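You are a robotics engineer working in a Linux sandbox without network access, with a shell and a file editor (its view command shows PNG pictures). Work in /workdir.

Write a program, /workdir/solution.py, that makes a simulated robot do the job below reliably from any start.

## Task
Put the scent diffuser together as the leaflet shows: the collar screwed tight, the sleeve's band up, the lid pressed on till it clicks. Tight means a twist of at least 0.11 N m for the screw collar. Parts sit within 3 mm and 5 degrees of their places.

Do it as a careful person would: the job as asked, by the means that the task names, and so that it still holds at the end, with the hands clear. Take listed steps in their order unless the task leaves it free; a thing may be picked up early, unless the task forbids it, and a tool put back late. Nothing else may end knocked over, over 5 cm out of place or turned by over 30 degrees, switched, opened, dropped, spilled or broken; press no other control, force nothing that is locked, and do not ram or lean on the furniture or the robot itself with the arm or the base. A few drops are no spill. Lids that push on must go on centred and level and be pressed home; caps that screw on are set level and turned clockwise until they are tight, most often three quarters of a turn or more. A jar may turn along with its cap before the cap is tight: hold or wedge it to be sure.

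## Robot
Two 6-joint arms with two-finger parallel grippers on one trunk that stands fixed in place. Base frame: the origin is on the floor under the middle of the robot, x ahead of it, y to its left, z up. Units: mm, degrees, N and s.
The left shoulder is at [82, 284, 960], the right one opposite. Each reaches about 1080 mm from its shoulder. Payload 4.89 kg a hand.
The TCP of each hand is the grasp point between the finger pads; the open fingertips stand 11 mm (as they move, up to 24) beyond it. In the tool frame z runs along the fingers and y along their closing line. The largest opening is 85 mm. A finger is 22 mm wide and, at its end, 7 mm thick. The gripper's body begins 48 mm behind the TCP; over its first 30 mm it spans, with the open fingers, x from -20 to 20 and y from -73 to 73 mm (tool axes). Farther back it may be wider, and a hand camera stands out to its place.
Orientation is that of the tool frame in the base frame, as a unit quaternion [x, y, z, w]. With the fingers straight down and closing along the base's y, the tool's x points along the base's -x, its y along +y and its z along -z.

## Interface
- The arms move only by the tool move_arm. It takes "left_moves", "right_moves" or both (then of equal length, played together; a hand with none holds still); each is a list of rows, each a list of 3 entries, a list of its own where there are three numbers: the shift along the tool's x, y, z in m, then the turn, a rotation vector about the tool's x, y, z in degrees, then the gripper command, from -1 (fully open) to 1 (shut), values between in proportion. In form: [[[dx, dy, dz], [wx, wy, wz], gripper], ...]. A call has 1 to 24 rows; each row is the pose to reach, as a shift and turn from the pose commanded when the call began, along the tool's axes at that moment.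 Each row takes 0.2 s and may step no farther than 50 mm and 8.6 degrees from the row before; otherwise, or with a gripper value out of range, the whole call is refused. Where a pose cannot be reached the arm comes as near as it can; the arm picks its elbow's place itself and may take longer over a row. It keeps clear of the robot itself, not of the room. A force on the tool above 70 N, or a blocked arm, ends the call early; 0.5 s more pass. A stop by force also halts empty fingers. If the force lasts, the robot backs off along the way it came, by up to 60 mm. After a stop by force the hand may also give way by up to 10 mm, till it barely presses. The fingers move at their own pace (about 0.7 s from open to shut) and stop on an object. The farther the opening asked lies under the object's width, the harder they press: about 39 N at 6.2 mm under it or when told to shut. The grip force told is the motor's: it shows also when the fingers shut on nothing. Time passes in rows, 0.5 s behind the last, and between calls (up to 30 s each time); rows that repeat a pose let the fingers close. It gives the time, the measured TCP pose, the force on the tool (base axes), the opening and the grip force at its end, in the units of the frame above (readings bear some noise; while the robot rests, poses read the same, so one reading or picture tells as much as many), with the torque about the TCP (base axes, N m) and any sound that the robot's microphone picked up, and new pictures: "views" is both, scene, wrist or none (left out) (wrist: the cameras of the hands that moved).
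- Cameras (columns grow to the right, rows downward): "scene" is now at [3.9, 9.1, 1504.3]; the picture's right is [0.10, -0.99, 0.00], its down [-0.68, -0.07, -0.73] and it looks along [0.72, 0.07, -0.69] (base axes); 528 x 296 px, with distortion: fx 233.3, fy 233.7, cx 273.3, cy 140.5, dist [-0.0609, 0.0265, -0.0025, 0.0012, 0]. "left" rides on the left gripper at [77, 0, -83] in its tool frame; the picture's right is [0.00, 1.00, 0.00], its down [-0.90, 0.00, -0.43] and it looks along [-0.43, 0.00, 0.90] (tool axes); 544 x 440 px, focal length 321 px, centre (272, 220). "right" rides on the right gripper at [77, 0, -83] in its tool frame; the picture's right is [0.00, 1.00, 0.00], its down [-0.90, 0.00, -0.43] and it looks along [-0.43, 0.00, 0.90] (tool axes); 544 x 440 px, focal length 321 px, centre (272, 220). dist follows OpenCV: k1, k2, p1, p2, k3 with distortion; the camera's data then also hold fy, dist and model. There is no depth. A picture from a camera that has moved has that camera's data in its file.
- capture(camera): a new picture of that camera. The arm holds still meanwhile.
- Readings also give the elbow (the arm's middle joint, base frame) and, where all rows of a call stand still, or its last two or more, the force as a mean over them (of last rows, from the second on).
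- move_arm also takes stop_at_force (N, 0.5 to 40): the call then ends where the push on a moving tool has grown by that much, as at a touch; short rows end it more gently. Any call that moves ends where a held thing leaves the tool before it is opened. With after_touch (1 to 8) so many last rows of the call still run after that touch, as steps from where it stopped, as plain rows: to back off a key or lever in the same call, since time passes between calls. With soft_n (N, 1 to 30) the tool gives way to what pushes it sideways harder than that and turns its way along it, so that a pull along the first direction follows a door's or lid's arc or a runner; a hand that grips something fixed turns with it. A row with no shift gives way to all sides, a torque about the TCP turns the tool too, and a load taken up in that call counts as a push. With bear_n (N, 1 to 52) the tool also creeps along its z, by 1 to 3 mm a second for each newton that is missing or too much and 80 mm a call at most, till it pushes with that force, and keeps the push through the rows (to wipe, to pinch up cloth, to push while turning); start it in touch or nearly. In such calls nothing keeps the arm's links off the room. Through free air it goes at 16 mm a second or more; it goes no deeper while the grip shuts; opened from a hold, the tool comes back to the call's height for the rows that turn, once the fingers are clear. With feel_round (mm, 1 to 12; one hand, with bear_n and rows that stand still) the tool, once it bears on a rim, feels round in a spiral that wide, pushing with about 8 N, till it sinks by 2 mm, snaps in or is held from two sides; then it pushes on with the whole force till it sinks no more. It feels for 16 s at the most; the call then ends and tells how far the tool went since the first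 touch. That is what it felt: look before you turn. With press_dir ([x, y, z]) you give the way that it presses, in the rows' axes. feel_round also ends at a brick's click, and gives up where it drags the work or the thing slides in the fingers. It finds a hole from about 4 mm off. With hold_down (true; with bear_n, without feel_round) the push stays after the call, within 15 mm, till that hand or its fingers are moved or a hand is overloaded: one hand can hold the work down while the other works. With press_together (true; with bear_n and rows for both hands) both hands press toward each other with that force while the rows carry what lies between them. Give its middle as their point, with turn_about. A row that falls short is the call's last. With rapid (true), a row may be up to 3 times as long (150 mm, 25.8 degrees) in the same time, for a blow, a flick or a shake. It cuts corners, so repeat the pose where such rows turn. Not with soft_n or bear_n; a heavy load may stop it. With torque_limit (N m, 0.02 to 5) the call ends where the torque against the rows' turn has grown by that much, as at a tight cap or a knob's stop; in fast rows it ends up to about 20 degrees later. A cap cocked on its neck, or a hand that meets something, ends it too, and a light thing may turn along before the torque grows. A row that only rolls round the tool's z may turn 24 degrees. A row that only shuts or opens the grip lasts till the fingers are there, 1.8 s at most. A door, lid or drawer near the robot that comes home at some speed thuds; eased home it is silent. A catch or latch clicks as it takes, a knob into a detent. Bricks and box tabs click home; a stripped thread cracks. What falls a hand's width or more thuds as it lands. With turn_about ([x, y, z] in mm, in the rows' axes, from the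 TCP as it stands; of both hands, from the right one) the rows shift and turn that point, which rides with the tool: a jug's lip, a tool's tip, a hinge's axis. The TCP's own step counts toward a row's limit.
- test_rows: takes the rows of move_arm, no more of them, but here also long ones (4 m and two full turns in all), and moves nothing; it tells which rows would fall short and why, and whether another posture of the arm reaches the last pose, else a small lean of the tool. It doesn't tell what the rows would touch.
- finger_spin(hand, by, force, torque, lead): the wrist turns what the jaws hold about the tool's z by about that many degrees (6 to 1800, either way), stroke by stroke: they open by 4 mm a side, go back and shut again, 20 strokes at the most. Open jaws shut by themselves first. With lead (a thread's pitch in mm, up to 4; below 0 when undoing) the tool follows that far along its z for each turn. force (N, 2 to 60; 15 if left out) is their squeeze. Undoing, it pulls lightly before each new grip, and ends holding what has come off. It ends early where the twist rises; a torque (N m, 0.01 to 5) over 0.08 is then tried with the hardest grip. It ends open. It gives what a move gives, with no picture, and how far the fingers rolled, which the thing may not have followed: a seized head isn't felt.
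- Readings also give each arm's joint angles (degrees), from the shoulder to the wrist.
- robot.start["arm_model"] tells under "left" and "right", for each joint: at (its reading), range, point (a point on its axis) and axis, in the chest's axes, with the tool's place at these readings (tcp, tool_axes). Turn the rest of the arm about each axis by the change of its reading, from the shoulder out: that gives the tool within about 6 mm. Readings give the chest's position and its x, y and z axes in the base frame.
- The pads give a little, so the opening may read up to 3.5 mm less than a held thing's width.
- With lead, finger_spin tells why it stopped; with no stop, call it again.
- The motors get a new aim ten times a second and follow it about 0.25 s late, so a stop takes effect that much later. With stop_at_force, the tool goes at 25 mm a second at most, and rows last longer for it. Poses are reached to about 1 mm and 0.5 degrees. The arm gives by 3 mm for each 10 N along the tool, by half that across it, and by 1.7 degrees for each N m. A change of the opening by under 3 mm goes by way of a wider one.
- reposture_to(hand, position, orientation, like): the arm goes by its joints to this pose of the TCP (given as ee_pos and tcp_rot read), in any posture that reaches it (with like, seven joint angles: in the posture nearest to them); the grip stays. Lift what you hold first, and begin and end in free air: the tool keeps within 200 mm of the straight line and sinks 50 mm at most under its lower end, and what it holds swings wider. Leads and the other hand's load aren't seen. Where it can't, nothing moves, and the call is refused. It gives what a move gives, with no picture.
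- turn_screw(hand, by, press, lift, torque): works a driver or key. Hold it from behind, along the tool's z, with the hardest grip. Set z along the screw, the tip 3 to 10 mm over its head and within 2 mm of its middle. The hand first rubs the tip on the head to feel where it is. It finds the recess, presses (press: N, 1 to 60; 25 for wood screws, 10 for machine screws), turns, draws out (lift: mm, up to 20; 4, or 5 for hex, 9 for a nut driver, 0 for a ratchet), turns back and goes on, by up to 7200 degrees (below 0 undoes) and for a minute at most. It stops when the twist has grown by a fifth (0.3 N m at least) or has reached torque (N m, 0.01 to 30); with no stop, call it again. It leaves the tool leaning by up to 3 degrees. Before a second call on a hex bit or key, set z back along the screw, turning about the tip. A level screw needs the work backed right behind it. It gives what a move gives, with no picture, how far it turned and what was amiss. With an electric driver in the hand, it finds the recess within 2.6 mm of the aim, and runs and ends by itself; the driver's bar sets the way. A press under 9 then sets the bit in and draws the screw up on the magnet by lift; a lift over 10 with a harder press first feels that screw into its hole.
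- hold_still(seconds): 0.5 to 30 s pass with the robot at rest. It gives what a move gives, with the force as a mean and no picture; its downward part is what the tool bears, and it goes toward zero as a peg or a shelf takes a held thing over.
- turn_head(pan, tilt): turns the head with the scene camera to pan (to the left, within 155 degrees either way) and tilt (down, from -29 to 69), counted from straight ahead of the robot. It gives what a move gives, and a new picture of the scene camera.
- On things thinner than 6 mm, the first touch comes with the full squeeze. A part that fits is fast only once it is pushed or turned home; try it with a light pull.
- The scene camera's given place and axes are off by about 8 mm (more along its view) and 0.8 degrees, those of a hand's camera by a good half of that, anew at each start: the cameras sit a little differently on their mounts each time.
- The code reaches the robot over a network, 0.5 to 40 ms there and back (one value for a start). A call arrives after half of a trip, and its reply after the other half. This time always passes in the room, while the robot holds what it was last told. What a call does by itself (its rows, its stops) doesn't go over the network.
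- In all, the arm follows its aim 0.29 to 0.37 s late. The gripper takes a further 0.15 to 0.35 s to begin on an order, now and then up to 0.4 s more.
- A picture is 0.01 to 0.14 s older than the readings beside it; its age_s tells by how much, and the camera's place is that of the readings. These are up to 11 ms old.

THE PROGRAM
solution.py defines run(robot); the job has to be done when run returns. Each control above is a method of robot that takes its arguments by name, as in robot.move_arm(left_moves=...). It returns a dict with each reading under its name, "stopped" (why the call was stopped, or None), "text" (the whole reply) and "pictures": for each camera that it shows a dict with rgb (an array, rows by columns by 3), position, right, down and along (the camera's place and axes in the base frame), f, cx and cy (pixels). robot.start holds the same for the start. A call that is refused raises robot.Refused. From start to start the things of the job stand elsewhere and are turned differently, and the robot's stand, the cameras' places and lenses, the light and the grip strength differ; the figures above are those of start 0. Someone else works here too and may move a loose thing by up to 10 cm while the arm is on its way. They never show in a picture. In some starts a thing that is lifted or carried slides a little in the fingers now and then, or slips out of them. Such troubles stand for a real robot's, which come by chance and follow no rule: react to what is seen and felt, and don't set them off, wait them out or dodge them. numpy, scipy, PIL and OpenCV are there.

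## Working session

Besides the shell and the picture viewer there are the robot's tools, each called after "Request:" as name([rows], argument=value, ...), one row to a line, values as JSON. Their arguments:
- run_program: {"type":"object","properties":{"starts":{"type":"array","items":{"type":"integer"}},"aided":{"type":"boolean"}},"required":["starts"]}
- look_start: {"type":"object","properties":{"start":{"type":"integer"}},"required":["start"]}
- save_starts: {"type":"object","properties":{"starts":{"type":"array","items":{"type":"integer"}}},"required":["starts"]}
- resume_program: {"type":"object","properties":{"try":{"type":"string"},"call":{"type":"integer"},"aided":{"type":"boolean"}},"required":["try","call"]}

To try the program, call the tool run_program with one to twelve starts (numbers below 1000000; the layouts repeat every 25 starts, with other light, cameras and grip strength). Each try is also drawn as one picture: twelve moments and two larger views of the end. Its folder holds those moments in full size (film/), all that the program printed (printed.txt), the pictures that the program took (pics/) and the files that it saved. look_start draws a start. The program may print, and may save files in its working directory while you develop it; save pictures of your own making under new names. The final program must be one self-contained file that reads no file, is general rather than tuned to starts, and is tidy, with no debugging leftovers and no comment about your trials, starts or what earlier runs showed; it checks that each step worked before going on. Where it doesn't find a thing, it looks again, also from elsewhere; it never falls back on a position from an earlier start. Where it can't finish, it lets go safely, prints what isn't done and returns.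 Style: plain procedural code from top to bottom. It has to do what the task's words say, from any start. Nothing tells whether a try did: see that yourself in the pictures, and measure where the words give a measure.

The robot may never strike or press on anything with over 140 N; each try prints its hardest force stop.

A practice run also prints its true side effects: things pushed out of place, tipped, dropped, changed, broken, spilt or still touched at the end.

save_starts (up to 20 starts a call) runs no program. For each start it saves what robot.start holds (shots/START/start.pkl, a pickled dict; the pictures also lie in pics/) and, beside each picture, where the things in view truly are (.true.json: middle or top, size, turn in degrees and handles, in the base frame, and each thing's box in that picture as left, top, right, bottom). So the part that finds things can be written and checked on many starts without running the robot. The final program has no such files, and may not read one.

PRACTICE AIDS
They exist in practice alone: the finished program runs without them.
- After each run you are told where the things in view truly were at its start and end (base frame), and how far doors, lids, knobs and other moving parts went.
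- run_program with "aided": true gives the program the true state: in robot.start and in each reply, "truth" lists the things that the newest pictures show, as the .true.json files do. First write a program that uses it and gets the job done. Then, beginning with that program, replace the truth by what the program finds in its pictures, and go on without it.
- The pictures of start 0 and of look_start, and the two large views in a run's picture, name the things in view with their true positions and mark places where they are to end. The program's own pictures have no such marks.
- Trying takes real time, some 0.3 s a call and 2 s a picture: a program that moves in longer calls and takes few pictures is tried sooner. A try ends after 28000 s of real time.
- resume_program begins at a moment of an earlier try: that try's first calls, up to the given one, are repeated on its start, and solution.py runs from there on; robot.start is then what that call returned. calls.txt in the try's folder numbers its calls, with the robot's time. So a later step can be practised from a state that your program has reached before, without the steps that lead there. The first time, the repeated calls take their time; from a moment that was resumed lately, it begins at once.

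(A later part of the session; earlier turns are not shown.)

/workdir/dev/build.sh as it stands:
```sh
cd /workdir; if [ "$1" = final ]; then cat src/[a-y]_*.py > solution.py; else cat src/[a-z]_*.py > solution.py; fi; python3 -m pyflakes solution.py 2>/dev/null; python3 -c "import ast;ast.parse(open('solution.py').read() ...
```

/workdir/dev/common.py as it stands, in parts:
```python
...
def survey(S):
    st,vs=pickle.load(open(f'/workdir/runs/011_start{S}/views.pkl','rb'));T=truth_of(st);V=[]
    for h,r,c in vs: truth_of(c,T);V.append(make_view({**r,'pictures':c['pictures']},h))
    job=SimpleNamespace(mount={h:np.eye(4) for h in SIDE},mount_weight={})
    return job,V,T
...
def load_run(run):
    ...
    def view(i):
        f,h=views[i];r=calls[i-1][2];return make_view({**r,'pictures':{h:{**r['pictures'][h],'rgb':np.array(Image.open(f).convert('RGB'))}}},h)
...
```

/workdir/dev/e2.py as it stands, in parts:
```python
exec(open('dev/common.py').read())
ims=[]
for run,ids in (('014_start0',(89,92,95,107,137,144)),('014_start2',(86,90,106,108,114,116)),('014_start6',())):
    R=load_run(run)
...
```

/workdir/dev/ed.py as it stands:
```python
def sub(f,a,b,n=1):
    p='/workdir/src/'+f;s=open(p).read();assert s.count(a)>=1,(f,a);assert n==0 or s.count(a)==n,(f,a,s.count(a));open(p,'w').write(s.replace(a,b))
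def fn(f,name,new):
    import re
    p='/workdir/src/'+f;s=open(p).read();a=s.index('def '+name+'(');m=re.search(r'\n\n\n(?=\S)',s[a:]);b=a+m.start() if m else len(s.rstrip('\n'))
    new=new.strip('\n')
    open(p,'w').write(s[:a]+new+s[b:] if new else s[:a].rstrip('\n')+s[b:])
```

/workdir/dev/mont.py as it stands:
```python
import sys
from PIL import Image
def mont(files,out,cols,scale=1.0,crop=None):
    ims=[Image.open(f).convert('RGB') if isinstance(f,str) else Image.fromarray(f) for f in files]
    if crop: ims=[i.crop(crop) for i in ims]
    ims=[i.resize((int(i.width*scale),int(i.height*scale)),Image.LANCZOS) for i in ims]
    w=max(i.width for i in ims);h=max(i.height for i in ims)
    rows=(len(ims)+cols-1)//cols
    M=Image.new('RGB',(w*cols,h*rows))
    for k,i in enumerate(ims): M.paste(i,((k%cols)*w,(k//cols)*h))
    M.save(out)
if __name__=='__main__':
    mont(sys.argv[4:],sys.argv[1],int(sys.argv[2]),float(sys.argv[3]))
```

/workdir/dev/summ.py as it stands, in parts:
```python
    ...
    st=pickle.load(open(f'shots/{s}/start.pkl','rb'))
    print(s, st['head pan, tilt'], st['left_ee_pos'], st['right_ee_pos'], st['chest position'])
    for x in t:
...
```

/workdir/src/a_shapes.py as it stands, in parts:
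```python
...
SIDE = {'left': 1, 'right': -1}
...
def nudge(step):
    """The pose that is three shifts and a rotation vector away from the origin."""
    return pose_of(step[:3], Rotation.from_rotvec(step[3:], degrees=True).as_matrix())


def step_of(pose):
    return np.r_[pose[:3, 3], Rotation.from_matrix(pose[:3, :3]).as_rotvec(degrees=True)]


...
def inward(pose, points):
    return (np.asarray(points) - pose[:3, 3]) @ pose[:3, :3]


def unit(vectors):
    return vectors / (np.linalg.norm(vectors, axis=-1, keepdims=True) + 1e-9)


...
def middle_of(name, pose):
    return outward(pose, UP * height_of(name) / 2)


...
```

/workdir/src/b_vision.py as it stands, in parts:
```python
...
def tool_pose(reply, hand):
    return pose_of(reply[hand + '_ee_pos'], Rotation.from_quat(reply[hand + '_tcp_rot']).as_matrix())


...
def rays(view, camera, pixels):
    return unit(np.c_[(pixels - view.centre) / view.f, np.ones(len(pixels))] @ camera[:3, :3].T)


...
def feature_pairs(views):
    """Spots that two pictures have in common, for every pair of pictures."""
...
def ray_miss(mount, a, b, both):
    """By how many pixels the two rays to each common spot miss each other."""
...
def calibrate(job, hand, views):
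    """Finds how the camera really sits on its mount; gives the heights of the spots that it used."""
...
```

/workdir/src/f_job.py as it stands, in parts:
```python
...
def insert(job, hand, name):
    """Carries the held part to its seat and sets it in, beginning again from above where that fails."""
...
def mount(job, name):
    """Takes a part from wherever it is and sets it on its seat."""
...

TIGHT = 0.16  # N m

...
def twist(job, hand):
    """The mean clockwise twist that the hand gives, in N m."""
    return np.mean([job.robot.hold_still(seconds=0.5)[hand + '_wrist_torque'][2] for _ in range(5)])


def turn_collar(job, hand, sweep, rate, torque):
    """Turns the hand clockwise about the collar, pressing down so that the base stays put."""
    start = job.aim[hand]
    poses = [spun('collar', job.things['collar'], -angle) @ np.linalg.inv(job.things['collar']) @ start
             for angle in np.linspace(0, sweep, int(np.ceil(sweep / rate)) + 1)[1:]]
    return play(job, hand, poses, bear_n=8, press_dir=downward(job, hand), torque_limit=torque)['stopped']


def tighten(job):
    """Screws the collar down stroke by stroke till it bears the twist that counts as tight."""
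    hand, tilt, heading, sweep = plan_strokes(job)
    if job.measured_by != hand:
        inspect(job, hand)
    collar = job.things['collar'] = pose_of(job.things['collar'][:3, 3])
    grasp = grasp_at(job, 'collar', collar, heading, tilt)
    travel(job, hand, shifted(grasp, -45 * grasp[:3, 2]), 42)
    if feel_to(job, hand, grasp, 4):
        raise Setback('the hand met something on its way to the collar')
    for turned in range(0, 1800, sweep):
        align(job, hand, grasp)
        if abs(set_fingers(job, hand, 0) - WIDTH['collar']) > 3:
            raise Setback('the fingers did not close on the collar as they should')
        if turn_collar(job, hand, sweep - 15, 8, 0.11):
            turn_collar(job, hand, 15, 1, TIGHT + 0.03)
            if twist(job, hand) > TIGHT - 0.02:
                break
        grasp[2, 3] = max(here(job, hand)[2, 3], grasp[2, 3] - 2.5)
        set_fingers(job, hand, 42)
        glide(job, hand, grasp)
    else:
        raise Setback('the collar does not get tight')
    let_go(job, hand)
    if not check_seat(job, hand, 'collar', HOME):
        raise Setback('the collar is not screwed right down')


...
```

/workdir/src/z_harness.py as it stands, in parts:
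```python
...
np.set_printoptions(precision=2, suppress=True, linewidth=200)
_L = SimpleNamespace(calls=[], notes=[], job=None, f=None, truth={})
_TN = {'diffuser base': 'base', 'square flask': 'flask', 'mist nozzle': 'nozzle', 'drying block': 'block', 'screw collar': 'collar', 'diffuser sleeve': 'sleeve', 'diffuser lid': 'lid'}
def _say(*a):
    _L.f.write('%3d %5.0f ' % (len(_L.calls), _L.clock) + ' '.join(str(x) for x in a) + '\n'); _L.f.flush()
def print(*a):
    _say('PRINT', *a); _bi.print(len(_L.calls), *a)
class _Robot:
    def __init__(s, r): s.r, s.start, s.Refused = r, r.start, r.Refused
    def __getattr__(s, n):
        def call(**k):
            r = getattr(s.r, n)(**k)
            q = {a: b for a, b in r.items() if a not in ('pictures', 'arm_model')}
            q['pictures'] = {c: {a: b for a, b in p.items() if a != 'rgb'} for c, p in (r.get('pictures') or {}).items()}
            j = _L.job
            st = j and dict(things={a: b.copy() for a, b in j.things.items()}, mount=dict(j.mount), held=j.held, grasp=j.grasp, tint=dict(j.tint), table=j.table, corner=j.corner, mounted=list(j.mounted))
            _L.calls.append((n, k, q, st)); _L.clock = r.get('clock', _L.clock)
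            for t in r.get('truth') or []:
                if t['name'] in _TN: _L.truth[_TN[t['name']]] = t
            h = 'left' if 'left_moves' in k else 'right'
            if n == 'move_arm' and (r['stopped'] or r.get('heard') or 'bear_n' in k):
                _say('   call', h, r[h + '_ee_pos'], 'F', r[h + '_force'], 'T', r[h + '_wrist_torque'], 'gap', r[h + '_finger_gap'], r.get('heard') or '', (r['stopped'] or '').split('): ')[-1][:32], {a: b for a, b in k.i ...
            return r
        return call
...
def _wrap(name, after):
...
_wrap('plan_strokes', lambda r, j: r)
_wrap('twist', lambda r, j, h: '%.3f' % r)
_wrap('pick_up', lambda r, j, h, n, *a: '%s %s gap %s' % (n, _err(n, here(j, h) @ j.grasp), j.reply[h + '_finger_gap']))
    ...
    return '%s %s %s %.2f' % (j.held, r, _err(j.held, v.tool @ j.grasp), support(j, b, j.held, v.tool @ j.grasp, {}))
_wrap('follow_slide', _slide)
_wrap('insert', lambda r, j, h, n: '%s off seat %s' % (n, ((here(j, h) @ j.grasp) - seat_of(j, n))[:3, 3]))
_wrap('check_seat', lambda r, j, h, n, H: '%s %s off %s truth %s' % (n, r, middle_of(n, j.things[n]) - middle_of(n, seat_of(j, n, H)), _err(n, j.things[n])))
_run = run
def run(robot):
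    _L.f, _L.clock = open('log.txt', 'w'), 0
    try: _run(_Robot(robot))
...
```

View /workdir/dev/o.png

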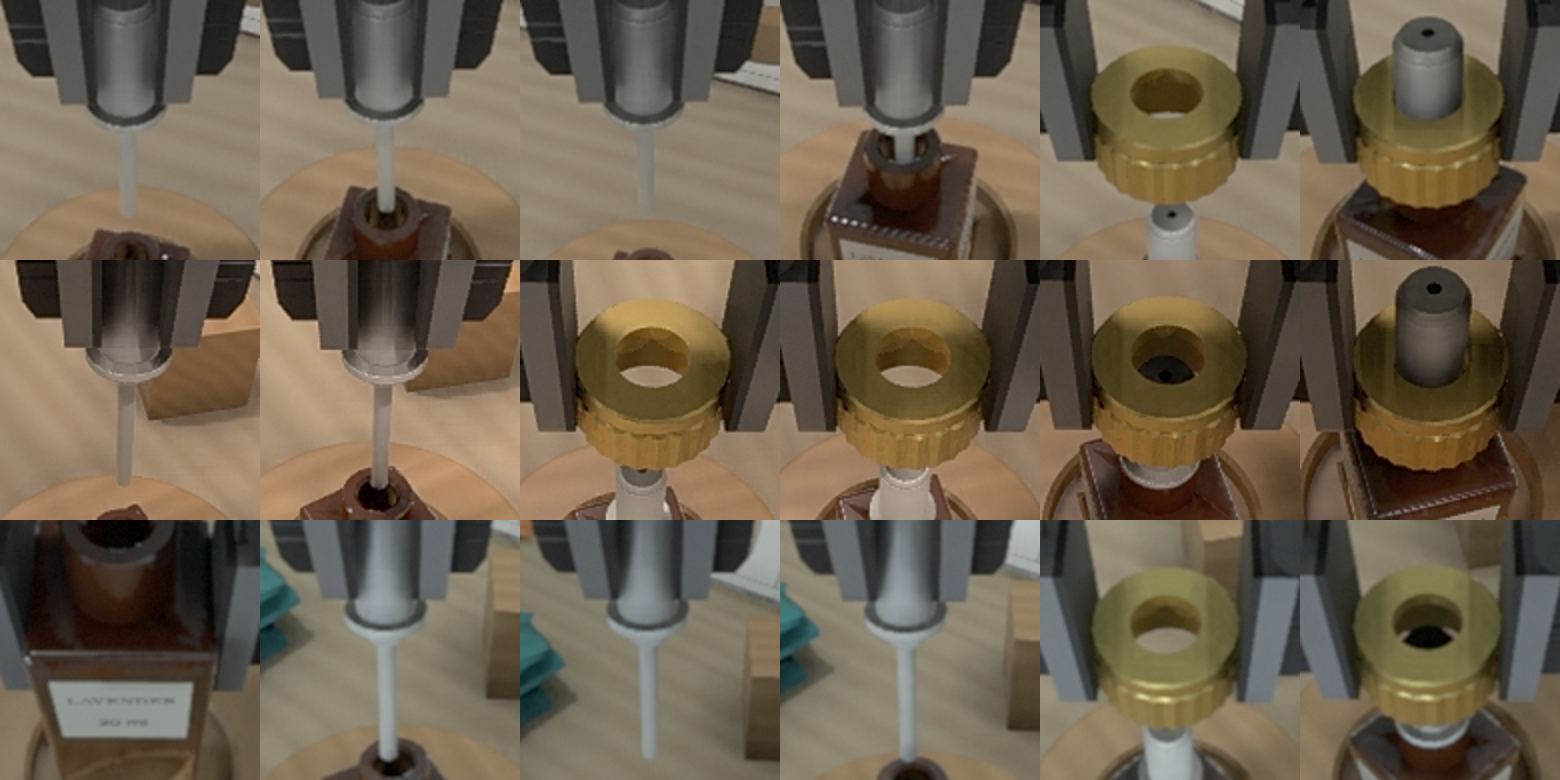

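```bash
cd /workdir && cat > dev/e3.py <<'E'
exec(open('dev/common.py').read())
R=load_run('014_start0')
ids=[i for i in R.views if i<=22]; V=[R.view(i) for i in ids]; print([(i,v.hand) for i,v in zip(ids,V)])
job=SimpleNamespace(mount={h:np.eye(4) for h in SIDE},mount_weight={})
for h in SIDE:
    vs=[v for v in V if v.hand==h]
    calibrate(job,h,vs); print(h,step_of(job.mount[h]), np.sqrt(np.diag(np.linalg.inv(job.mount_weight[h]))))
    for a,b,both in feature_pairs(vs):
        m=ray_miss(job.mount[h],a,b,both); m0=ray_miss(np.eye(4),a,b,both)
        print('  ',[id(x) for x in vs].index(id(a)),[id(x) for x in vs].index(id(b)),len(both),'miss',np.percentile(m,[10,50,90]),'before',np.percentile(m0,[10,50,90]))
mont([v.rgb[::-1,::-1] for v in V if v.hand=='right'],'dev/o.png',3)
for i in ids: 
    r=R.calls[i-1][2]; print(i, {h:p.get('age_s') for h,p in r['pictures'].items()},r['right_ee_pos'])
E
python3 dev/e3.py
```

```text
[(3, 'left'), (5, 'left'), (7, 'left'), (9, 'left'), (11, 'left'), (14, 'right'), (16, 'right'), (18, 'right'), (20, 'right'), (22, 'right')]
left [-0.53  2.56  4.96  0.24  0.39  0.48] [1.36 1.62 1.26 0.19 0.15 0.13]
   0 1 6 miss [-0.61  0.03  2.99] before [-0.29  0.96  3.45]
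   0 2 7 miss [-0.67 -0.1   2.65] before [1.28 1.95 3.64]
   0 3 37 miss [-0.26 -0.01  0.54] before [-1.25 -0.7  -0.23]
   1 2 7 miss [-8.27 -0.38  0.37] before [-7.14 -0.06  1.3 ]
   1 3 34 miss [-1.25  0.01  0.95] before [-0.88  0.84  1.84]
   1 4 8 miss [-9.53 -0.3   0.35] before [-10.52   0.67   1.96]
   2 3 16 miss [-2.7  -0.13  0.26] before [-1.14  1.53  1.99]
   2 4 9 miss [-0.66 -0.    7.07] before [-0.71  0.2   3.11]
   3 4 8 miss [-0.25  0.09  1.01] before [2.6  2.97 3.74]
right [  1.15 -26.76  15.36  -2.56  -0.17   0.21] [2.69 2.75 2.53 0.41 0.25 0.33]
   0 3 7 miss [-1.94 -0.07  0.29] before [-1.85 -1.31 -1.18]
   1 3 7 miss [-1.79 -0.81  0.32] before [-2.15  0.16  1.38]
   2 3 9 miss [-0.65 -0.01  1.34] before [-3.2   0.08  0.78]
   2 4 8 miss [-1.24 -0.02  2.04] before [-1.63 -0.52  5.97]
3 {'left': 0.027} [430.1, -430.2, 1119.2]
5 {'left': 0.037} [430.1, -430.2, 1119.2]
7 {'left': 0.048} [430.2, -430.2, 1119.2]
9 {'left': 0.026} [430.2, -430.1, 1119.2]
11 {'left': 0.049} [430.2, -430.1, 1119.2]
14 {'right': 0.029} [620.8, -97.6, 1050.0]
16 {'right': 0.029} [581.1, 30.1, 1049.3]
18 {'right': 0.03} [641.5, 0.9, 1040.0]
20 {'right': 0.021} [752.2, -18.9, 1030.0]
22 {'right': 0.021} [692.0, 51.6, 1030.2]
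```

View /workdir/dev/o.png

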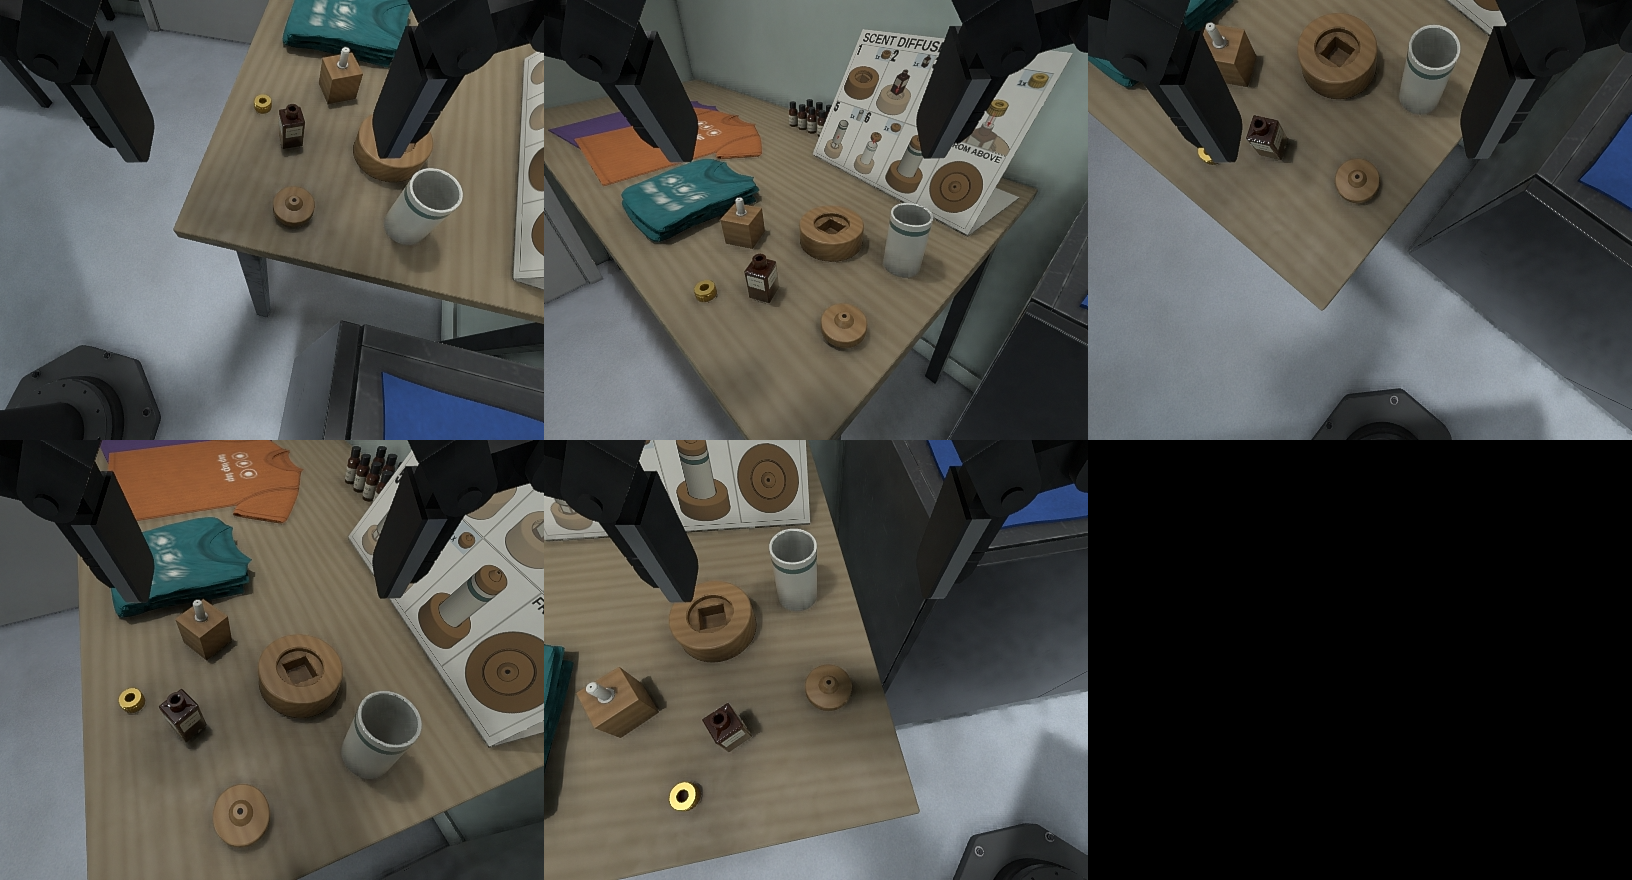

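```bash
cd /workdir && cat > dev/e4.py <<'E'
import sys; sys.path.insert(0,'/workdir/dev')
from ed import *
fn('src/b_vision.py','feature_pairs','''def feature_pairs(views):
    """Spots that two pictures have in common, for every pair of pictures."""
    sift = cv2.SIFT_create(contrastThreshold=0.01, enable_precise_upscale=True)
    spots = [sift.detectAndCompute(cv2.cvtColor(view.rgb, cv2.COLOR_RGB2GRAY), None) for view in views]
    pairs = []
    for (a, (keys_a, marks_a)), (b, (keys_b, marks_b)) in combinations(zip(views, spots), 2):
        if min(len(keys_a), len(keys_b)) < 5 or np.linalg.norm((a.given - b.given)[:3, 3]) < 30:
            continue
        at_a, at_b = cv2.KeyPoint_convert(keys_a), cv2.KeyPoint_convert(keys_b)
        possible = abs(ray_miss(np.eye(4), a, b, at_a[:, None], at_b[None])) < 9
        nearest = cv2.BFMatcher().knnMatch(marks_a, marks_b, k=2, mask=possible.astype(np.uint8), compactResult=True)
        both = np.array([(at_a[two[0].queryIdx], at_b[two[0].trainIdx]) for two in nearest if len(two) == 2
                         and two[0].distance < min(0.65 * two[1].distance, 250) and keys_a[two[0].queryIdx].size < 8])
        if len(both) >= 3:
            pairs.append((a, b, *both[np.linalg.norm(both[:, 0] - both[:, 1], axis=1) > 4].transpose(1, 0, 2)))
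    return pairs
''')
fn('src/b_vision.py','ray_miss','''def ray_miss(mount, a, b, pixels_a, pixels_b):
    """By how many pixels the rays to a spot in two views miss each other."""
    first, second = a.given @ mount, b.given @ mount
    baseline = unit((second - first)[:3, 3])
    ray_a, ray_b = rays(a, first, pixels_a), rays(b, second, pixels_b)
    across_a, across_b = np.cross(baseline, ray_a), np.cross(baseline, ray_b)
    return a.f * (across_a * ray_b).sum(-1) / np.sqrt((across_a ** 2).sum(-1) + (across_b ** 2).sum(-1))
''')
fn('src/b_vision.py','rays','''def rays(view, camera, pixels):
    return unit(np.insert((pixels - view.centre) / view.f, 2, 1, axis=-1) @ camera[:3, :3].T)
''')
fn('src/b_vision.py','calibrate','''def calibrate(job, hand, views):
    """Finds how a hand's camera really sits on its mount, from the spots that its pictures have in common."""
    pairs = feature_pairs(views)
    spread, step = np.array([4, 4, 4, 0.5, 0.5, 0.5]), np.zeros(6)

    def misses(step, scale):
        softened = [np.arctan(ray_miss(nudge(step), *pair) / scale) * scale / 0.6 for pair in pairs]
        return np.concatenate(softened + [step / spread])

    for scale in (3, 1.5, 0.7):
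        fit = least_squares(misses, step, x_scale=spread, args=(scale,))
        step = fit.x
    job.mount[hand] = nudge(step)
    job.mount_weight[hand] = fit.jac.T @ fit.jac / 4 + np.diag(spread ** -2.0)
''')
E
python3 dev/e4.py; cat > dev/e3.py <<'E'
exec(open('dev/common.py').read())
for run in ('013_start2','014_start0','014_start2','014_start6'):
    R=load_run(run)
    ids=[i for i in R.views if i<=40]; V=[R.view(i) for i in ids]
    job=SimpleNamespace(mount={h:np.eye(4) for h in SIDE},mount_weight={})
    for h in SIDE:
        vs=[v for v in V if v.hand==h][:5]; t=time.time()
        calibrate(job,h,vs); m=np.concatenate([ray_miss(job.mount[h],*p) for p in feature_pairs(vs)])
        print(run,h,step_of(job.mount[h]),'final',step_of(R.job(50).mount[h]),len(m),(abs(m)<1).sum(),'%.1fs'%(time.time()-t))
E
python3 dev/e3.py
```

```text
013_start2 left [ 2.56  4.47  0.53  0.53  0.34 -0.04] final [ 2.44  3.98  0.23  0.47  0.42 -0.09] 130 106 1.0s
013_start2 right [ 5.94 -2.08  9.53  0.06  0.1  -0.19] final [ 5.35 -2.19  8.19  0.04  0.16 -0.18] 87 76 0.8s
014_start0 left [-0.53  2.56  4.96  0.24  0.39  0.48] final [-0.84  2.01  5.03  0.22  0.43  0.49] 132 104 0.7s
014_start0 right [  1.15 -26.76  15.36  -2.56  -0.17   0.21] final [  1.52 -28.03  16.43  -2.78  -0.29   0.25] 31 20 0.5s
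014_start2 left [ 2.37  3.93  1.1   0.47  0.39 -0.08] final [ 2.34  4.    0.11  0.47  0.42 -0.1 ] 172 126 0.8s
014_start2 right [ 5.83 -2.05  8.68 -0.    0.07 -0.1 ] final [ 5.52 -2.33  8.01 -0.    0.13 -0.15] 75 66 0.6s
014_start6 left [-4.5   4.07  0.09  0.36  0.55 -0.46] final [-5.47  3.8   0.15  0.37  0.66 -0.46] 110 98 0.7s
014_start6 right [ 0.38  0.82  7.87 -0.37  0.21 -0.12] final [-0.07 -0.18  7.56 -0.32  0.31 -0.3 ] 96 73 0.6sTraceback (most recent call last):
  File "/workdir/dev/e4.py", line 3, in <module>
    fn('src/b_vision.py','feature_pairs','''def feature_pairs(views):
    ~~^^^^^^^^^^^^^^^^^^^^^^^^^^^^^^^^^^^^^^^^^^^^^^^^^^^^^^^^^^^^^^^
        """Spots that two pictures have in common, for every pair of pictures."""
        ^^^^^^^^^^^^^^^^^^^^^^^^^^^^^^^^^^^^^^^^^^^^^^^^^^^^^^^^^^^^^^^^^^^^^^^^^
    ...<13 lines>...
        return pairs
        ^^^^^^^^^^^^
    ''')
    ^^^^
  File "/workdir/dev/ed.py", line 5, in fn
    p='/workdir/src/'+f;s=open(p).read();a=s.index('def '+name+'(');m=re.search(r'\n\n\n(?=\S)',s[a:]);b=a+m.start() if m else len(s.rstrip('\n'))
                          ~~~~^^^
FileNotFoundError: [Errno 2] No such file or directory: '/workdir/src/src/b_vision.py'
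```

```bash
cd /workdir && sed -i "s#'src/b_#'b_#; s/np.array(\[4, 4, 4, 0.5/np.array([4, 4, 6, 0.5/" dev/e4.py && python3 dev/e4.py && python3 dev/e3.py
```

```text
013_start2 left [ 4.14  4.9  -0.28  0.57  0.21 -0.06] final [ 2.44  3.98  0.23  0.47  0.42 -0.09] 443 257 1.6s
013_start2 right [ 5.99 -2.32  8.61  0.01  0.06 -0.16] final [ 5.35 -2.19  8.19  0.04  0.16 -0.18] 364 179 1.0s
014_start0 left [-0.36  3.05  5.26  0.38  0.34  0.54] final [-0.84  2.01  5.03  0.22  0.43  0.49] 609 263 2.0s
014_start0 right [-1.39 -0.67 -4.56 -0.26  0.03  0.88] final [  1.52 -28.03  16.43  -2.78  -0.29   0.25] 242 95 1.0s
014_start2 left [ 2.32  4.13  0.74  0.48  0.4  -0.08] final [ 2.34  4.    0.11  0.47  0.42 -0.1 ] 509 273 1.9s
014_start2 right [ 7.01 -0.35  7.32  0.14 -0.   -0.18] final [ 5.52 -2.33  8.01 -0.    0.13 -0.15] 321 156 1.3s
014_start6 left [-3.94  4.63 -0.59  0.38  0.49 -0.48] final [-5.47  3.8   0.15  0.37  0.66 -0.46] 341 199 1.2s
014_start6 right [ 0.31  0.63  7.95 -0.32  0.23 -0.19] final [-0.07 -0.18  7.56 -0.32  0.31 -0.3 ] 388 176 1.3s
```

```bash
cd /workdir && cat > dev/e4.py <<'E'
import sys; sys.path.insert(0,'/workdir/dev')
from ed import *
fn('f_job.py','twist','''def bears_twist(job, hand):
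    """Turns the collar on by small steps. Tells whether it resists with a twist that is safely tight."""
    twists = [turn_collar(job, hand, 2, 1, 0.4)[hand + '_wrist_torque'][2] for _ in range(7)]
    return np.mean(twists[-4:]) > TIGHT
''')
sub('f_job.py',"torque_limit=torque)['stopped']","torque_limit=torque)")
sub('f_job.py','''        if turn_collar(job, hand, sweep - 15, 8, 0.11):
            turn_collar(job, hand, 15, 1, TIGHT + 0.03)
            if twist(job, hand) > TIGHT - 0.02:
                break
''','''        if snug and bears_twist(job, hand):
            break
        snug = not snug and turn_collar(job, hand, sweep, 8, 0.11)['stopped']
''')
sub('f_job.py',"    for turned in range(0, 1800, sweep):","    snug = False\n    for _ in range(1800 // sweep):")
sub('f_job.py',"TIGHT = 0.16","TIGHT = 0.15")
sub('z_harness.py',"_wrap('twist', lambda r, j, h: '%.3f' % r)","_wrap('bears_twist', lambda r, j, h: '%s %s' % (r, [c[2][h + '_wrist_torque'][2] for c in _L.calls[-7:]]))")
sub('z_harness.py',"(r['stopped'] or r.get('heard') or 'bear_n' in k):","(r['stopped'] or r.get('heard') or ('bear_n' in k and 'torque_limit' not in k)):")
sub('z_harness.py',"""            h = 'left' if 'left_moves' in k else 'right'
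""","""            h = 'left' if 'left_moves' in k else 'right'
            _watch(j, h, r)
""")
sub('z_harness.py',"class _Robot:","""def _watch(j, h, r):
    for t in r.get('truth') or []:
        n = _TN.get(t['name'])
        if n is None or j is None: continue
        held = j.held == n
        c = inward(tool_pose(r, h), t['centre']) if held else np.array(t['centre'])
        o = _L.seen.get(n)
        if o and o[0] == held and np.linalg.norm(c - o[1]) > 2.5 and not (n == 'collar' and n in j.mounted):
            _say('!! TRUTH', n, 'slid' if held else 'moved', (c - o[1]).round(1), 'to', t['centre'], 'tilt', o[2], '->', t['tilt'], 'down', -tool_pose(r, h)[2, :3] if held else '')
            o = None
        if not o or o[0] != held: _L.seen[n] = held, c, t['tilt']
class _Robot:""")
sub('z_harness.py',"truth={})","truth={}, seen={})")
sub('z_harness.py',"_wrap('follow_slide', _slide)","""_wrap('follow_slide', _slide)
_fs = follow_slide
def follow_slide(j, v):
    t = _L.truth.get(j.held)
    if t and np.linalg.norm(middle_of(j.held, v.tool @ j.grasp) - t['centre']) < 3.5: return False
    return _fs(j, v)""")
E
python3 dev/e4.py && sh dev/build.sh && python3 -c "import solution"
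```

```text
1265 solution.py
```

Request:
run_program(starts=[26,27,28,29,30,32,33,34], aided=true)

```text
start 26: the program ran to its end; ended at 763 s after 358 calls; force stops 0; side effects: none; picture: runs/015_start26/film.png
truly, at the start (base frame, mm): diffuser base middle [860.0, -49.0, 759.0], turned -97.0 degrees; square flask middle [728.0, -91.0, 773.0], turned 68.0 degrees; mist nozzle middle [859.0, 62.0, 782.0], turned 178.0 degrees; diffuser sleeve middle [934.0, -185.0, 787.0], turned 81.0 degrees; screw collar middle [704.0, 19.0, 747.0], turned -133.0 degrees; diffuser lid middle [784.0, -155.0, 754.0], turned -90.0 degrees; folded teal t-shirt middle [776.0, 252.0, 771.0], turned -89.0 degrees; folded teal t-shirt middle [774.0, 255.0, 750.0], turned -91.0 degrees; drying block middle [859.0, 62.0, 765.0], turned -92.0 degrees
truly, at the end (base frame, mm): diffuser base middle [854.0, -48.0, 759.0], turned -98.0 degrees; mist nozzle middle [853.0, -48.0, 808.0], turned 171.0 degrees; diffuser sleeve middle [854.0, -48.0, 817.0], turned 85.0 degrees; screw collar middle [854.0, -48.0, 814.0], turned -155.0 degrees; diffuser lid middle [854.0, -48.0, 873.0], turned -14.0 degrees
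truly, parts that move: small spray bottle trigger turns from 0 (shut) to 20 (open) degrees: -0 at the start, -0 to -0 on the way, -0 at the end
269 Setback: the fingers did not close on the lid as they should
330 Setback: the lid has not clicked home
340 Setback: the lid has not clicked home
354 Setback: the lid has not clicked home
356 Not done: press

start 27: the program ran to its end; ended at 536 s after 255 calls; force stops 0; side effects: none; picture: runs/015_start27/film.png
truly, at the start (base frame, mm): diffuser base middle [784.0, -31.0, 759.0], turned -48.0 degrees; square flask middle [692.0, -83.0, 773.0], turned 138.0 degrees; mist nozzle middle [930.0, -39.0, 782.0], turned 113.0 degrees; diffuser sleeve middle [805.0, -156.0, 787.0], turned 44.0 degrees; screw collar middle [617.0, 30.0, 747.0], turned 49.0 degrees; diffuser lid middle [686.0, 68.0, 754.0], turned -57.0 degrees; face cloth middle [619.0, -424.0, 853.0], its own corners [[622.0, -246.0, 853.0], [447.0, -414.0, 854.0], [616.0, -593.0, 853.0], [790.0, -424.0, 854.0]], 100% lying open; small spray bottle middle [803.0, -563.0, 962.0], turned -135.0 degrees; folded teal t-shirt middle [974.0, 231.0, 771.0], turned -134.0 degrees; folded teal t-shirt middle [975.0, 234.0, 750.0], turned -136.0 degrees
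truly, at the end (base frame, mm): diffuser base middle [782.0, -31.0, 759.0], turned -49.0 degrees; square flask middle [782.0, -31.0, 783.0], turned 129.0 degrees; diffuser sleeve middle [781.0, -31.0, 817.0], turned 43.0 degrees; screw collar middle [782.0, -31.0, 814.0], turned 16.0 degrees; diffuser lid middle [782.0, -31.0, 874.0], turned -69.0 degrees; face cloth middle [619.0, -424.0, 853.0], its own corners [[622.0, -246.0, 853.0], [447.0, -414.0, 854.0], [616.0, -593.0, 853.0], [790.0, -424.0, 854.0]], 100% lying open; small spray bottle trigger middle [825.0, -541.0, 1030.0], turned to -0.0 degrees (shut 0.0, open 20.0); small spray bottle middle [803.0, -563.0, 962.0], turned -135.0 degrees
truly, parts that move: small spray bottle trigger turns from 0 (shut) to 20 (open) degrees: -0 at the start, -0 to -0 on the way, -0 at the end

start 28: the program ran to its end; ended at 538 s after 270 calls; force stops 0; side effects: none; picture: runs/015_start28/film.png
truly, at the start (base frame, mm): diffuser base middle [873.0, 122.0, 759.0], turned -54.0 degrees; square flask middle [840.0, -77.0, 773.0], turned 158.0 degrees; mist nozzle middle [939.0, 12.0, 782.0], turned 159.0 degrees; diffuser sleeve middle [776.0, 20.0, 787.0], turned -7.0 degrees; screw collar middle [753.0, 193.0, 747.0], turned -138.0 degrees; diffuser lid middle [915.0, -108.0, 754.0], turned -117.0 degrees; face cloth middle [655.0, -389.0, 853.0], its own corners [[657.0, -210.0, 853.0], [482.0, -379.0, 854.0], [651.0, -557.0, 853.0], [826.0, -389.0, 854.0]], 100% lying open; small spray bottle middle [839.0, -528.0, 962.0], turned -135.0 degrees; folded teal t-shirt middle [1010.0, 266.0, 771.0], turned -134.0 degrees; folded teal t-shirt middle [1011.0, 269.0, 750.0],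 turned -136.0 degrees
truly, at the end (base frame, mm): diffuser base middle [871.0, 122.0, 759.0], turned -54.0 degrees; mist nozzle middle [871.0, 121.0, 808.0], turned 165.0 degrees; diffuser sleeve middle [871.0, 122.0, 817.0], turned 2.0 degrees; screw collar middle [871.0, 121.0, 814.0], turned -146.0 degrees; diffuser lid middle [871.0, 122.0, 873.0], turned -106.0 degrees; face cloth middle [655.0, -389.0, 853.0], its own corners [[657.0, -210.0, 853.0], [482.0, -379.0, 854.0], [651.0, -557.0, 853.0], [826.0, -389.0, 854.0]], 100% lying open

start 29: the program ran to its end; ended at 328 s after 147 calls; force stops 0; side effects: none; picture: runs/015_start29/film.png
truly, at the start (base frame, mm): diffuser base middle [737.0, -72.0, 759.0], turned -81.0 degrees; square flask middle [712.0, 66.0, 773.0], turned 110.0 degrees; mist nozzle middle [974.0, 64.0, 782.0], turned -153.0 degrees; diffuser sleeve middle [865.0, -71.0, 787.0], turned -173.0 degrees; screw collar middle [788.0, 74.0, 747.0], turned -130.0 degrees; diffuser lid middle [864.0, 83.0, 754.0], turned -158.0 degrees; folded teal t-shirt middle [776.0, 252.0, 771.0], turned -89.0 degrees; folded teal t-shirt middle [774.0, 255.0, 750.0], turned -91.0 degrees; face cloth middle [988.0, -462.0, 853.0], its own corners [[863.0, -335.0, 853.0], [859.0, -577.0, 854.0], [1104.0, -584.0, 853.0], [1109.0, -342.0, 854.0]], 100% lying open
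truly, at the end (base frame, mm): diffuser base middle [734.0, -68.0, 759.0], turned -81.0 degrees; square flask middle [734.0, -68.0, 783.0], turned 99.0 degrees; mist nozzle middle [733.0, -67.0, 808.0], turned -178.0 degrees; diffuser sleeve middle [865.0, -71.0, 787.0], turned -173.0 degrees; screw collar middle [788.0, 74.0, 747.0], turned -130.0 degrees; diffuser lid middle [864.0, 83.0, 754.0], turned -158.0 degrees
130 Setback: the nozzle does not go in
142 Setback: no hand can bring the nozzle to its place
144 Setback: no hand can bring the nozzle to its place
146 Not done: nozzle, collar, tighten, sleeve, lid, press

start 30: the program ran to its end; ended at 592 s after 277 calls; force stops 0; side effects: none; picture: runs/015_start30/film.png
truly, at the start (base frame, mm): diffuser base middle [835.0, -115.0, 759.0], turned -123.0 degrees; square flask middle [719.0, -183.0, 773.0], turned -94.0 degrees; mist nozzle middle [912.0, -38.0, 782.0], turned 119.0 degrees; diffuser sleeve middle [718.0, 57.0, 787.0], turned 134.0 degrees; screw collar middle [654.0, 24.0, 747.0], turned -7.0 degrees; diffuser lid middle [780.0, -15.0, 754.0], turned -44.0 degrees; face cloth middle [619.0, -495.0, 853.0], its own corners [[622.0, -316.0, 853.0], [447.0, -485.0, 854.0], [616.0, -664.0, 853.0], [790.0, -495.0, 854.0]], 100% lying open; small spray bottle middle [803.0, -634.0, 962.0], turned -135.0 degrees
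truly, at the end (base frame, mm): diffuser base middle [835.0, -117.0, 759.0], turned -128.0 degrees; square flask middle [835.0, -117.0, 783.0], turned -129.0 degrees; mist nozzle middle [835.0, -117.0, 808.0], turned 109.0 degrees; diffuser sleeve middle [835.0, -116.0, 817.0], turned 116.0 degrees; screw collar middle [835.0, -117.0, 814.0], turned -42.0 degrees; diffuser lid middle [835.0, -116.0, 873.0], turned -6.0 degrees; face cloth middle [619.0, -495.0, 853.0], its own corners [[622.0, -316.0, 853.0], [447.0, -485.0, 854.0], [616.0, -664.0, 853.0], [790.0, -495.0, 854.0]], 100% lying open
197 Setback: the sleeve is not where it was

start 32: the program ran to its end; ended at 358 s after 163 calls; force stops 0; side effects: none; picture: runs/015_start32/film.png
truly, at the start (base frame, mm): diffuser base middle [863.0, -70.0, 759.0], turned -46.0 degrees; square flask middle [611.0, 13.0, 773.0], turned -109.0 degrees; mist nozzle middle [900.0, 74.0, 782.0], turned 109.0 degrees; diffuser sleeve middle [734.0, -139.0, 787.0], turned -105.0 degrees; screw collar middle [807.0, 135.0, 747.0], turned 2.0 degrees; diffuser lid middle [770.0, 57.0, 754.0], turned 12.0 degrees; face cloth middle [619.0, -424.0, 853.0], its own corners [[622.0, -246.0, 853.0], [447.0, -414.0, 854.0], [616.0, -593.0, 853.0], [790.0, -424.0, 854.0]], 100% lying open; small spray bottle trigger middle [825.0, -541.0, 1030.0], turned to -0.0 degrees (shut 0.0, open 20.0); small spray bottle middle [803.0, -563.0, 962.0], turned -135.0 degrees
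truly, at the end (base frame, mm): diffuser base middle [861.0, -72.0, 759.0], turned -47.0 degrees; square flask middle [861.0, -72.0, 783.0], turned -137.0 degrees; mist nozzle middle [861.0, -71.0, 808.0], turned 93.0 degrees; diffuser sleeve middle [734.0, -139.0, 787.0], turned -105.0 degrees; screw collar middle [809.0, 132.0, 747.0], turned 2.0 degrees; diffuser lid middle [770.0, 57.0, 754.0], turned 12.0 degrees; face cloth middle [619.0, -424.0, 853.0], its own corners [[622.0, -246.0, 853.0], [447.0, -414.0, 854.0], [616.0, -593.0, 853.0], [790.0, -424.0, 854.0]], 100% lying open; small spray bottle trigger middle [825.0, -541.0, 1030.0], turned to -0.0 degrees (shut 0.0, open 20.0); small spray bottle middle [803.0, -563.0, 962.0], turned -135.0 degrees
truly, parts that move: small spray bottle trigger turns from 0 (shut) to 20 (open) degrees: -0 at the start, -0 to -0 on the way, -0 at the end
118 Setback: there is no free way for the hand
137 Setback: there is no free way for the hand
159 Setback: there is no free way for the hand
161 Not done: collar, tighten, sleeve, lid, press

start 33: the program ran to its end; ended at 592 s after 284 calls; force stops 0; side effects: none; picture: runs/015_start33/film.png
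truly, at the start (base frame, mm): diffuser base middle [713.0, -109.0, 759.0], turned 60.0 degrees; square flask middle [826.0, 72.0, 773.0], turned 5.0 degrees; diffuser sleeve middle [785.0, -212.0, 787.0], turned -93.0 degrees; screw collar middle [569.0, -32.0, 747.0], turned 107.0 degrees; diffuser lid middle [614.0, 32.0, 754.0], turned 47.0 degrees; face cloth middle [584.0, -459.0, 853.0], its own corners [[586.0, -281.0, 853.0], [411.0, -450.0, 854.0], [580.0, -628.0, 853.0], [755.0, -460.0, 854.0]], 100% lying open; small spray bottle trigger middle [790.0, -577.0, 1030.0], turned to -0.0 degrees (shut 0.0, open 20.0); small spray bottle middle [768.0, -598.0, 962.0], turned -135.0 degrees; folded teal t-shirt middle [939.0, 195.0, 771.0], turned -134.0 degrees; folded teal t-shirt middle [940.0, 199.0, 750.0], turned -136.0 degrees
truly, at the end (base frame, mm): diffuser base middle [714.0, -108.0, 759.0], turned 60.0 degrees; square flask middle [714.0, -108.0, 783.0], turned -32.0 degrees; diffuser sleeve middle [714.0, -107.0, 817.0], turned -77.0 degrees; screw collar middle [714.0, -108.0, 814.0], turned 90.0 degrees; diffuser lid middle [714.0, -107.0, 873.0], turned -37.0 degrees; face cloth middle [584.0, -459.0, 853.0], its own corners [[586.0, -281.0, 853.0], [411.0, -450.0, 854.0], [580.0, -628.0, 853.0], [755.0, -460.0, 854.0]], 100% lying open; small spray bottle trigger middle [790.0, -577.0, 1030.0], turned to -0.0 degrees (shut 0.0, open 20.0); small spray bottle middle [768.0, -598.0, 962.0], turned -135.0 degrees
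truly, parts that move: small spray bottle trigger turns from 0 (shut) to 20 (open) degrees: -0 at the start, -0 to -0 on the way, -0 at the end
98 Setback: the fingers did not close on the collar as they should

start 34: the program ran to its end; ended at 638 s after 285 calls; force stops 0; side effects: none; picture: runs/015_start34/film.png
truly, at the start (base frame, mm): diffuser base middle [793.0, 70.0, 759.0], turned -53.0 degrees; square flask middle [808.0, -190.0, 773.0], turned -101.0 degrees; mist nozzle middle [903.0, -129.0, 782.0], turned 119.0 degrees; diffuser sleeve middle [672.0, -27.0, 787.0], turned 61.0 degrees; screw collar middle [847.0, -265.0, 747.0], turned -27.0 degrees; diffuser lid middle [824.0, -70.0, 754.0], turned -155.0 degrees; face cloth middle [619.0, -495.0, 853.0], its own corners [[622.0, -316.0, 853.0], [447.0, -485.0, 854.0], [616.0, -664.0, 853.0], [790.0, -495.0, 854.0]], 100% lying open; small spray bottle middle [803.0, -634.0, 962.0], turned -135.0 degrees
truly, at the end (base frame, mm): diffuser base middle [793.0, 70.0, 759.0], turned -55.0 degrees; square flask middle [793.0, 70.0, 783.0], turned -57.0 degrees; mist nozzle middle [793.0, 70.0, 808.0], turned 118.0 degrees; diffuser sleeve middle [793.0, 70.0, 817.0], turned 68.0 degrees; diffuser lid middle [793.0, 70.0, 873.0], turned -135.0 degrees; face cloth middle [619.0, -495.0, 853.0], its own corners [[622.0, -316.0, 853.0], [447.0, -485.0, 854.0], [616.0, -664.0, 853.0], [790.0, -495.0, 854.0]], 100% lying open
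52 Setback: the flask is no longer between the fingers
125 Setback: the collar is no longer between the fingers
```

```bash
cd /workdir; cat > dev/ev.sh <<'E'
#!/bin/sh
for d in runs/$1*; do echo "== $d"; grep -E "${2:-!!|PRINT|Traceback|Error|bears_twist|snap|thud|left the}" $d/log.txt | cut -c1-${3:-190}; done
E
sh dev/ev.sh 015
```

```text
== runs/015_start26
 62   157 !! TRUTH base moved [-6.  1.  0.] to [854.0, -48.0, 759.0] tilt 0 -> 0 down 
208   473 bears_twist False [0.07, 0.04, 0.09, 0.14, 0.16, 0.08, 0.14] 
226   496 bears_twist True [0.1, 0.15, 0.21, 0.17, 0.26, 0.22, 0.18] 
269   586 !! TRUTH block moved [-5.  1.  0.] to [854.0, 63.0, 765.0] tilt 0 -> 0 down 
269   586 PRINT Setback: the fingers did not close on the lid as they should
299   654 !! TRUTH lid slid [-0.2  0.8  4.2] to [854.0, -47.0, 897.0] tilt 0 -> 0 down [-0.01  0.    1.  ]
324   695    call right [854.1, -47.5, 910.7] F [-2.4, -0.5, 21.5] T [-0.02, 0.07, 0.03] gap 0.0 snap  {'bear_n': 22}
330   706 PRINT Setback: the lid has not clicked home
340   728 PRINT Setback: the lid has not clicked home
354   754 PRINT Setback: the lid has not clicked home
356   758 PRINT Not done: press
== runs/015_start27
132   282 !! TRUTH nozzle moved [-2. -2.  0.] to [781.0, -32.0, 808.0] tilt 0 -> 1 down 
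187   406 bears_twist True [0.01, 0.12, 0.14, 0.15, 0.22, 0.25, 0.26] 
240   502    call right [780.4, -31.4, 889.4] F [0.6, -0.4, -0.3] T [-0.01, 0.01, 0.02] gap 68.7 snap  
== runs/015_start28
131   256 !! TRUTH nozzle moved [-3.  0.  0.] to [869.0, 121.0, 808.0] tilt 0 -> 1 down 
187   383 bears_twist True [0.07, 0.02, 0.08, 0.16, 0.18, 0.2, 0.28] 
263   522    call right [870.1, 122.4, 913.1] F [-1.6, -0.9, 21.9] T [-0.03, 0.01, -0.04] gap 0.0 snap  {'bear_n': 22}
== runs/015_start29
 65   158 !! TRUTH base moved [-3.  4.  0.] to [734.0, -68.0, 759.0] tilt 0 -> 0 down 
130   293 PRINT Setback: the nozzle does not go in
142   316 PRINT Setback: no hand can bring the nozzle to its place
144   321 PRINT Setback: no hand can bring the nozzle to its place
146   324 PRINT Not done: nozzle, collar, tighten, sleeve, lid, press
== runs/015_start30
 42   108 !! TRUTH sleeve moved [69. 13.  0.] to [787.0, 70.0, 787.0] tilt 0 -> 0 down 
188   404 bears_twist True [0.1, 0.07, 0.09, 0.13, 0.16, 0.2, 0.2] 
197   421 PRINT Setback: the sleeve is not where it was
270   576    call right [836.3, -117.0, 910.9] F [-2.2, -1.3, 21.4] T [-0.02, 0.13, -0.03] gap 0.1 snap  {'bear_n': 22}
== runs/015_start32
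 68   163 !! TRUTH base moved [-2. -2.  0.] to [861.0, -72.0, 759.0] tilt 0 -> 0 down 
118   266 PRINT Setback: there is no free way for the hand
137   305 PRINT Setback: there is no free way for the hand
159   348 !! TRUTH collar moved [ 2. -3.  1.] to [809.0, 132.0, 748.0] tilt 0 -> 0 down 
159   348 PRINT Setback: there is no free way for the hand
161   352 PRINT Not done: collar, tighten, sleeve, lid, press
== runs/015_start33
 96   221 !! TRUTH collar moved [ 38. -62.   0.] to [607.0, -94.0, 747.0] tilt 0 -> 0 down 
 98   224 PRINT Setback: the fingers did not close on the collar as they should
198   437 bears_twist False [0.02, 0.14, 0.11, 0.1, 0.09, 0.09, 0.2] 
216   459 bears_twist True [0.05, 0.11, 0.16, 0.11, 0.21, 0.16, 0.16] 
277   577    call right [714.9, -106.2, 910.8] F [-4.0, -2.0, 20.5] T [-0.05, 0.18, 0.0] gap 0.1 snap  {'bear_n': 22}
== runs/015_start34
 52   134    call right [806.6, -189.4, 855.9] F [0.5, -0.1, 0.2] T [0.03, 0.01, 0.03] gap 0.1  the held thing left the tool; th 
 52   134 PRINT Setback: the flask is no longer between the fingers
125   278 !! TRUTH collar slid [-19.7 -80.3 126.7] to [845.0, -238.0, 747.0] tilt 0 -> 0 down [-0. -0.  1.]
125   278    call right [829.6, -157.5, 893.3] F [-0.3, 0.2, -0.9] T [0.04, 0.0, 0.03] gap 0.3 thud the held thing left the tool; th 
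125   278 PRINT Setback: the collar is no longer between the fingers
213   482 bears_twist True [-0.04, 0.1, 0.11, 0.16, 0.22, 0.25, 0.24] 
277   620    call right [792.6, 70.5, 910.8] F [-2.8, -1.3, 22.8] T [-0.06, 0.07, 0.02] gap 0.0 snap  {'bear_n': 22}
```

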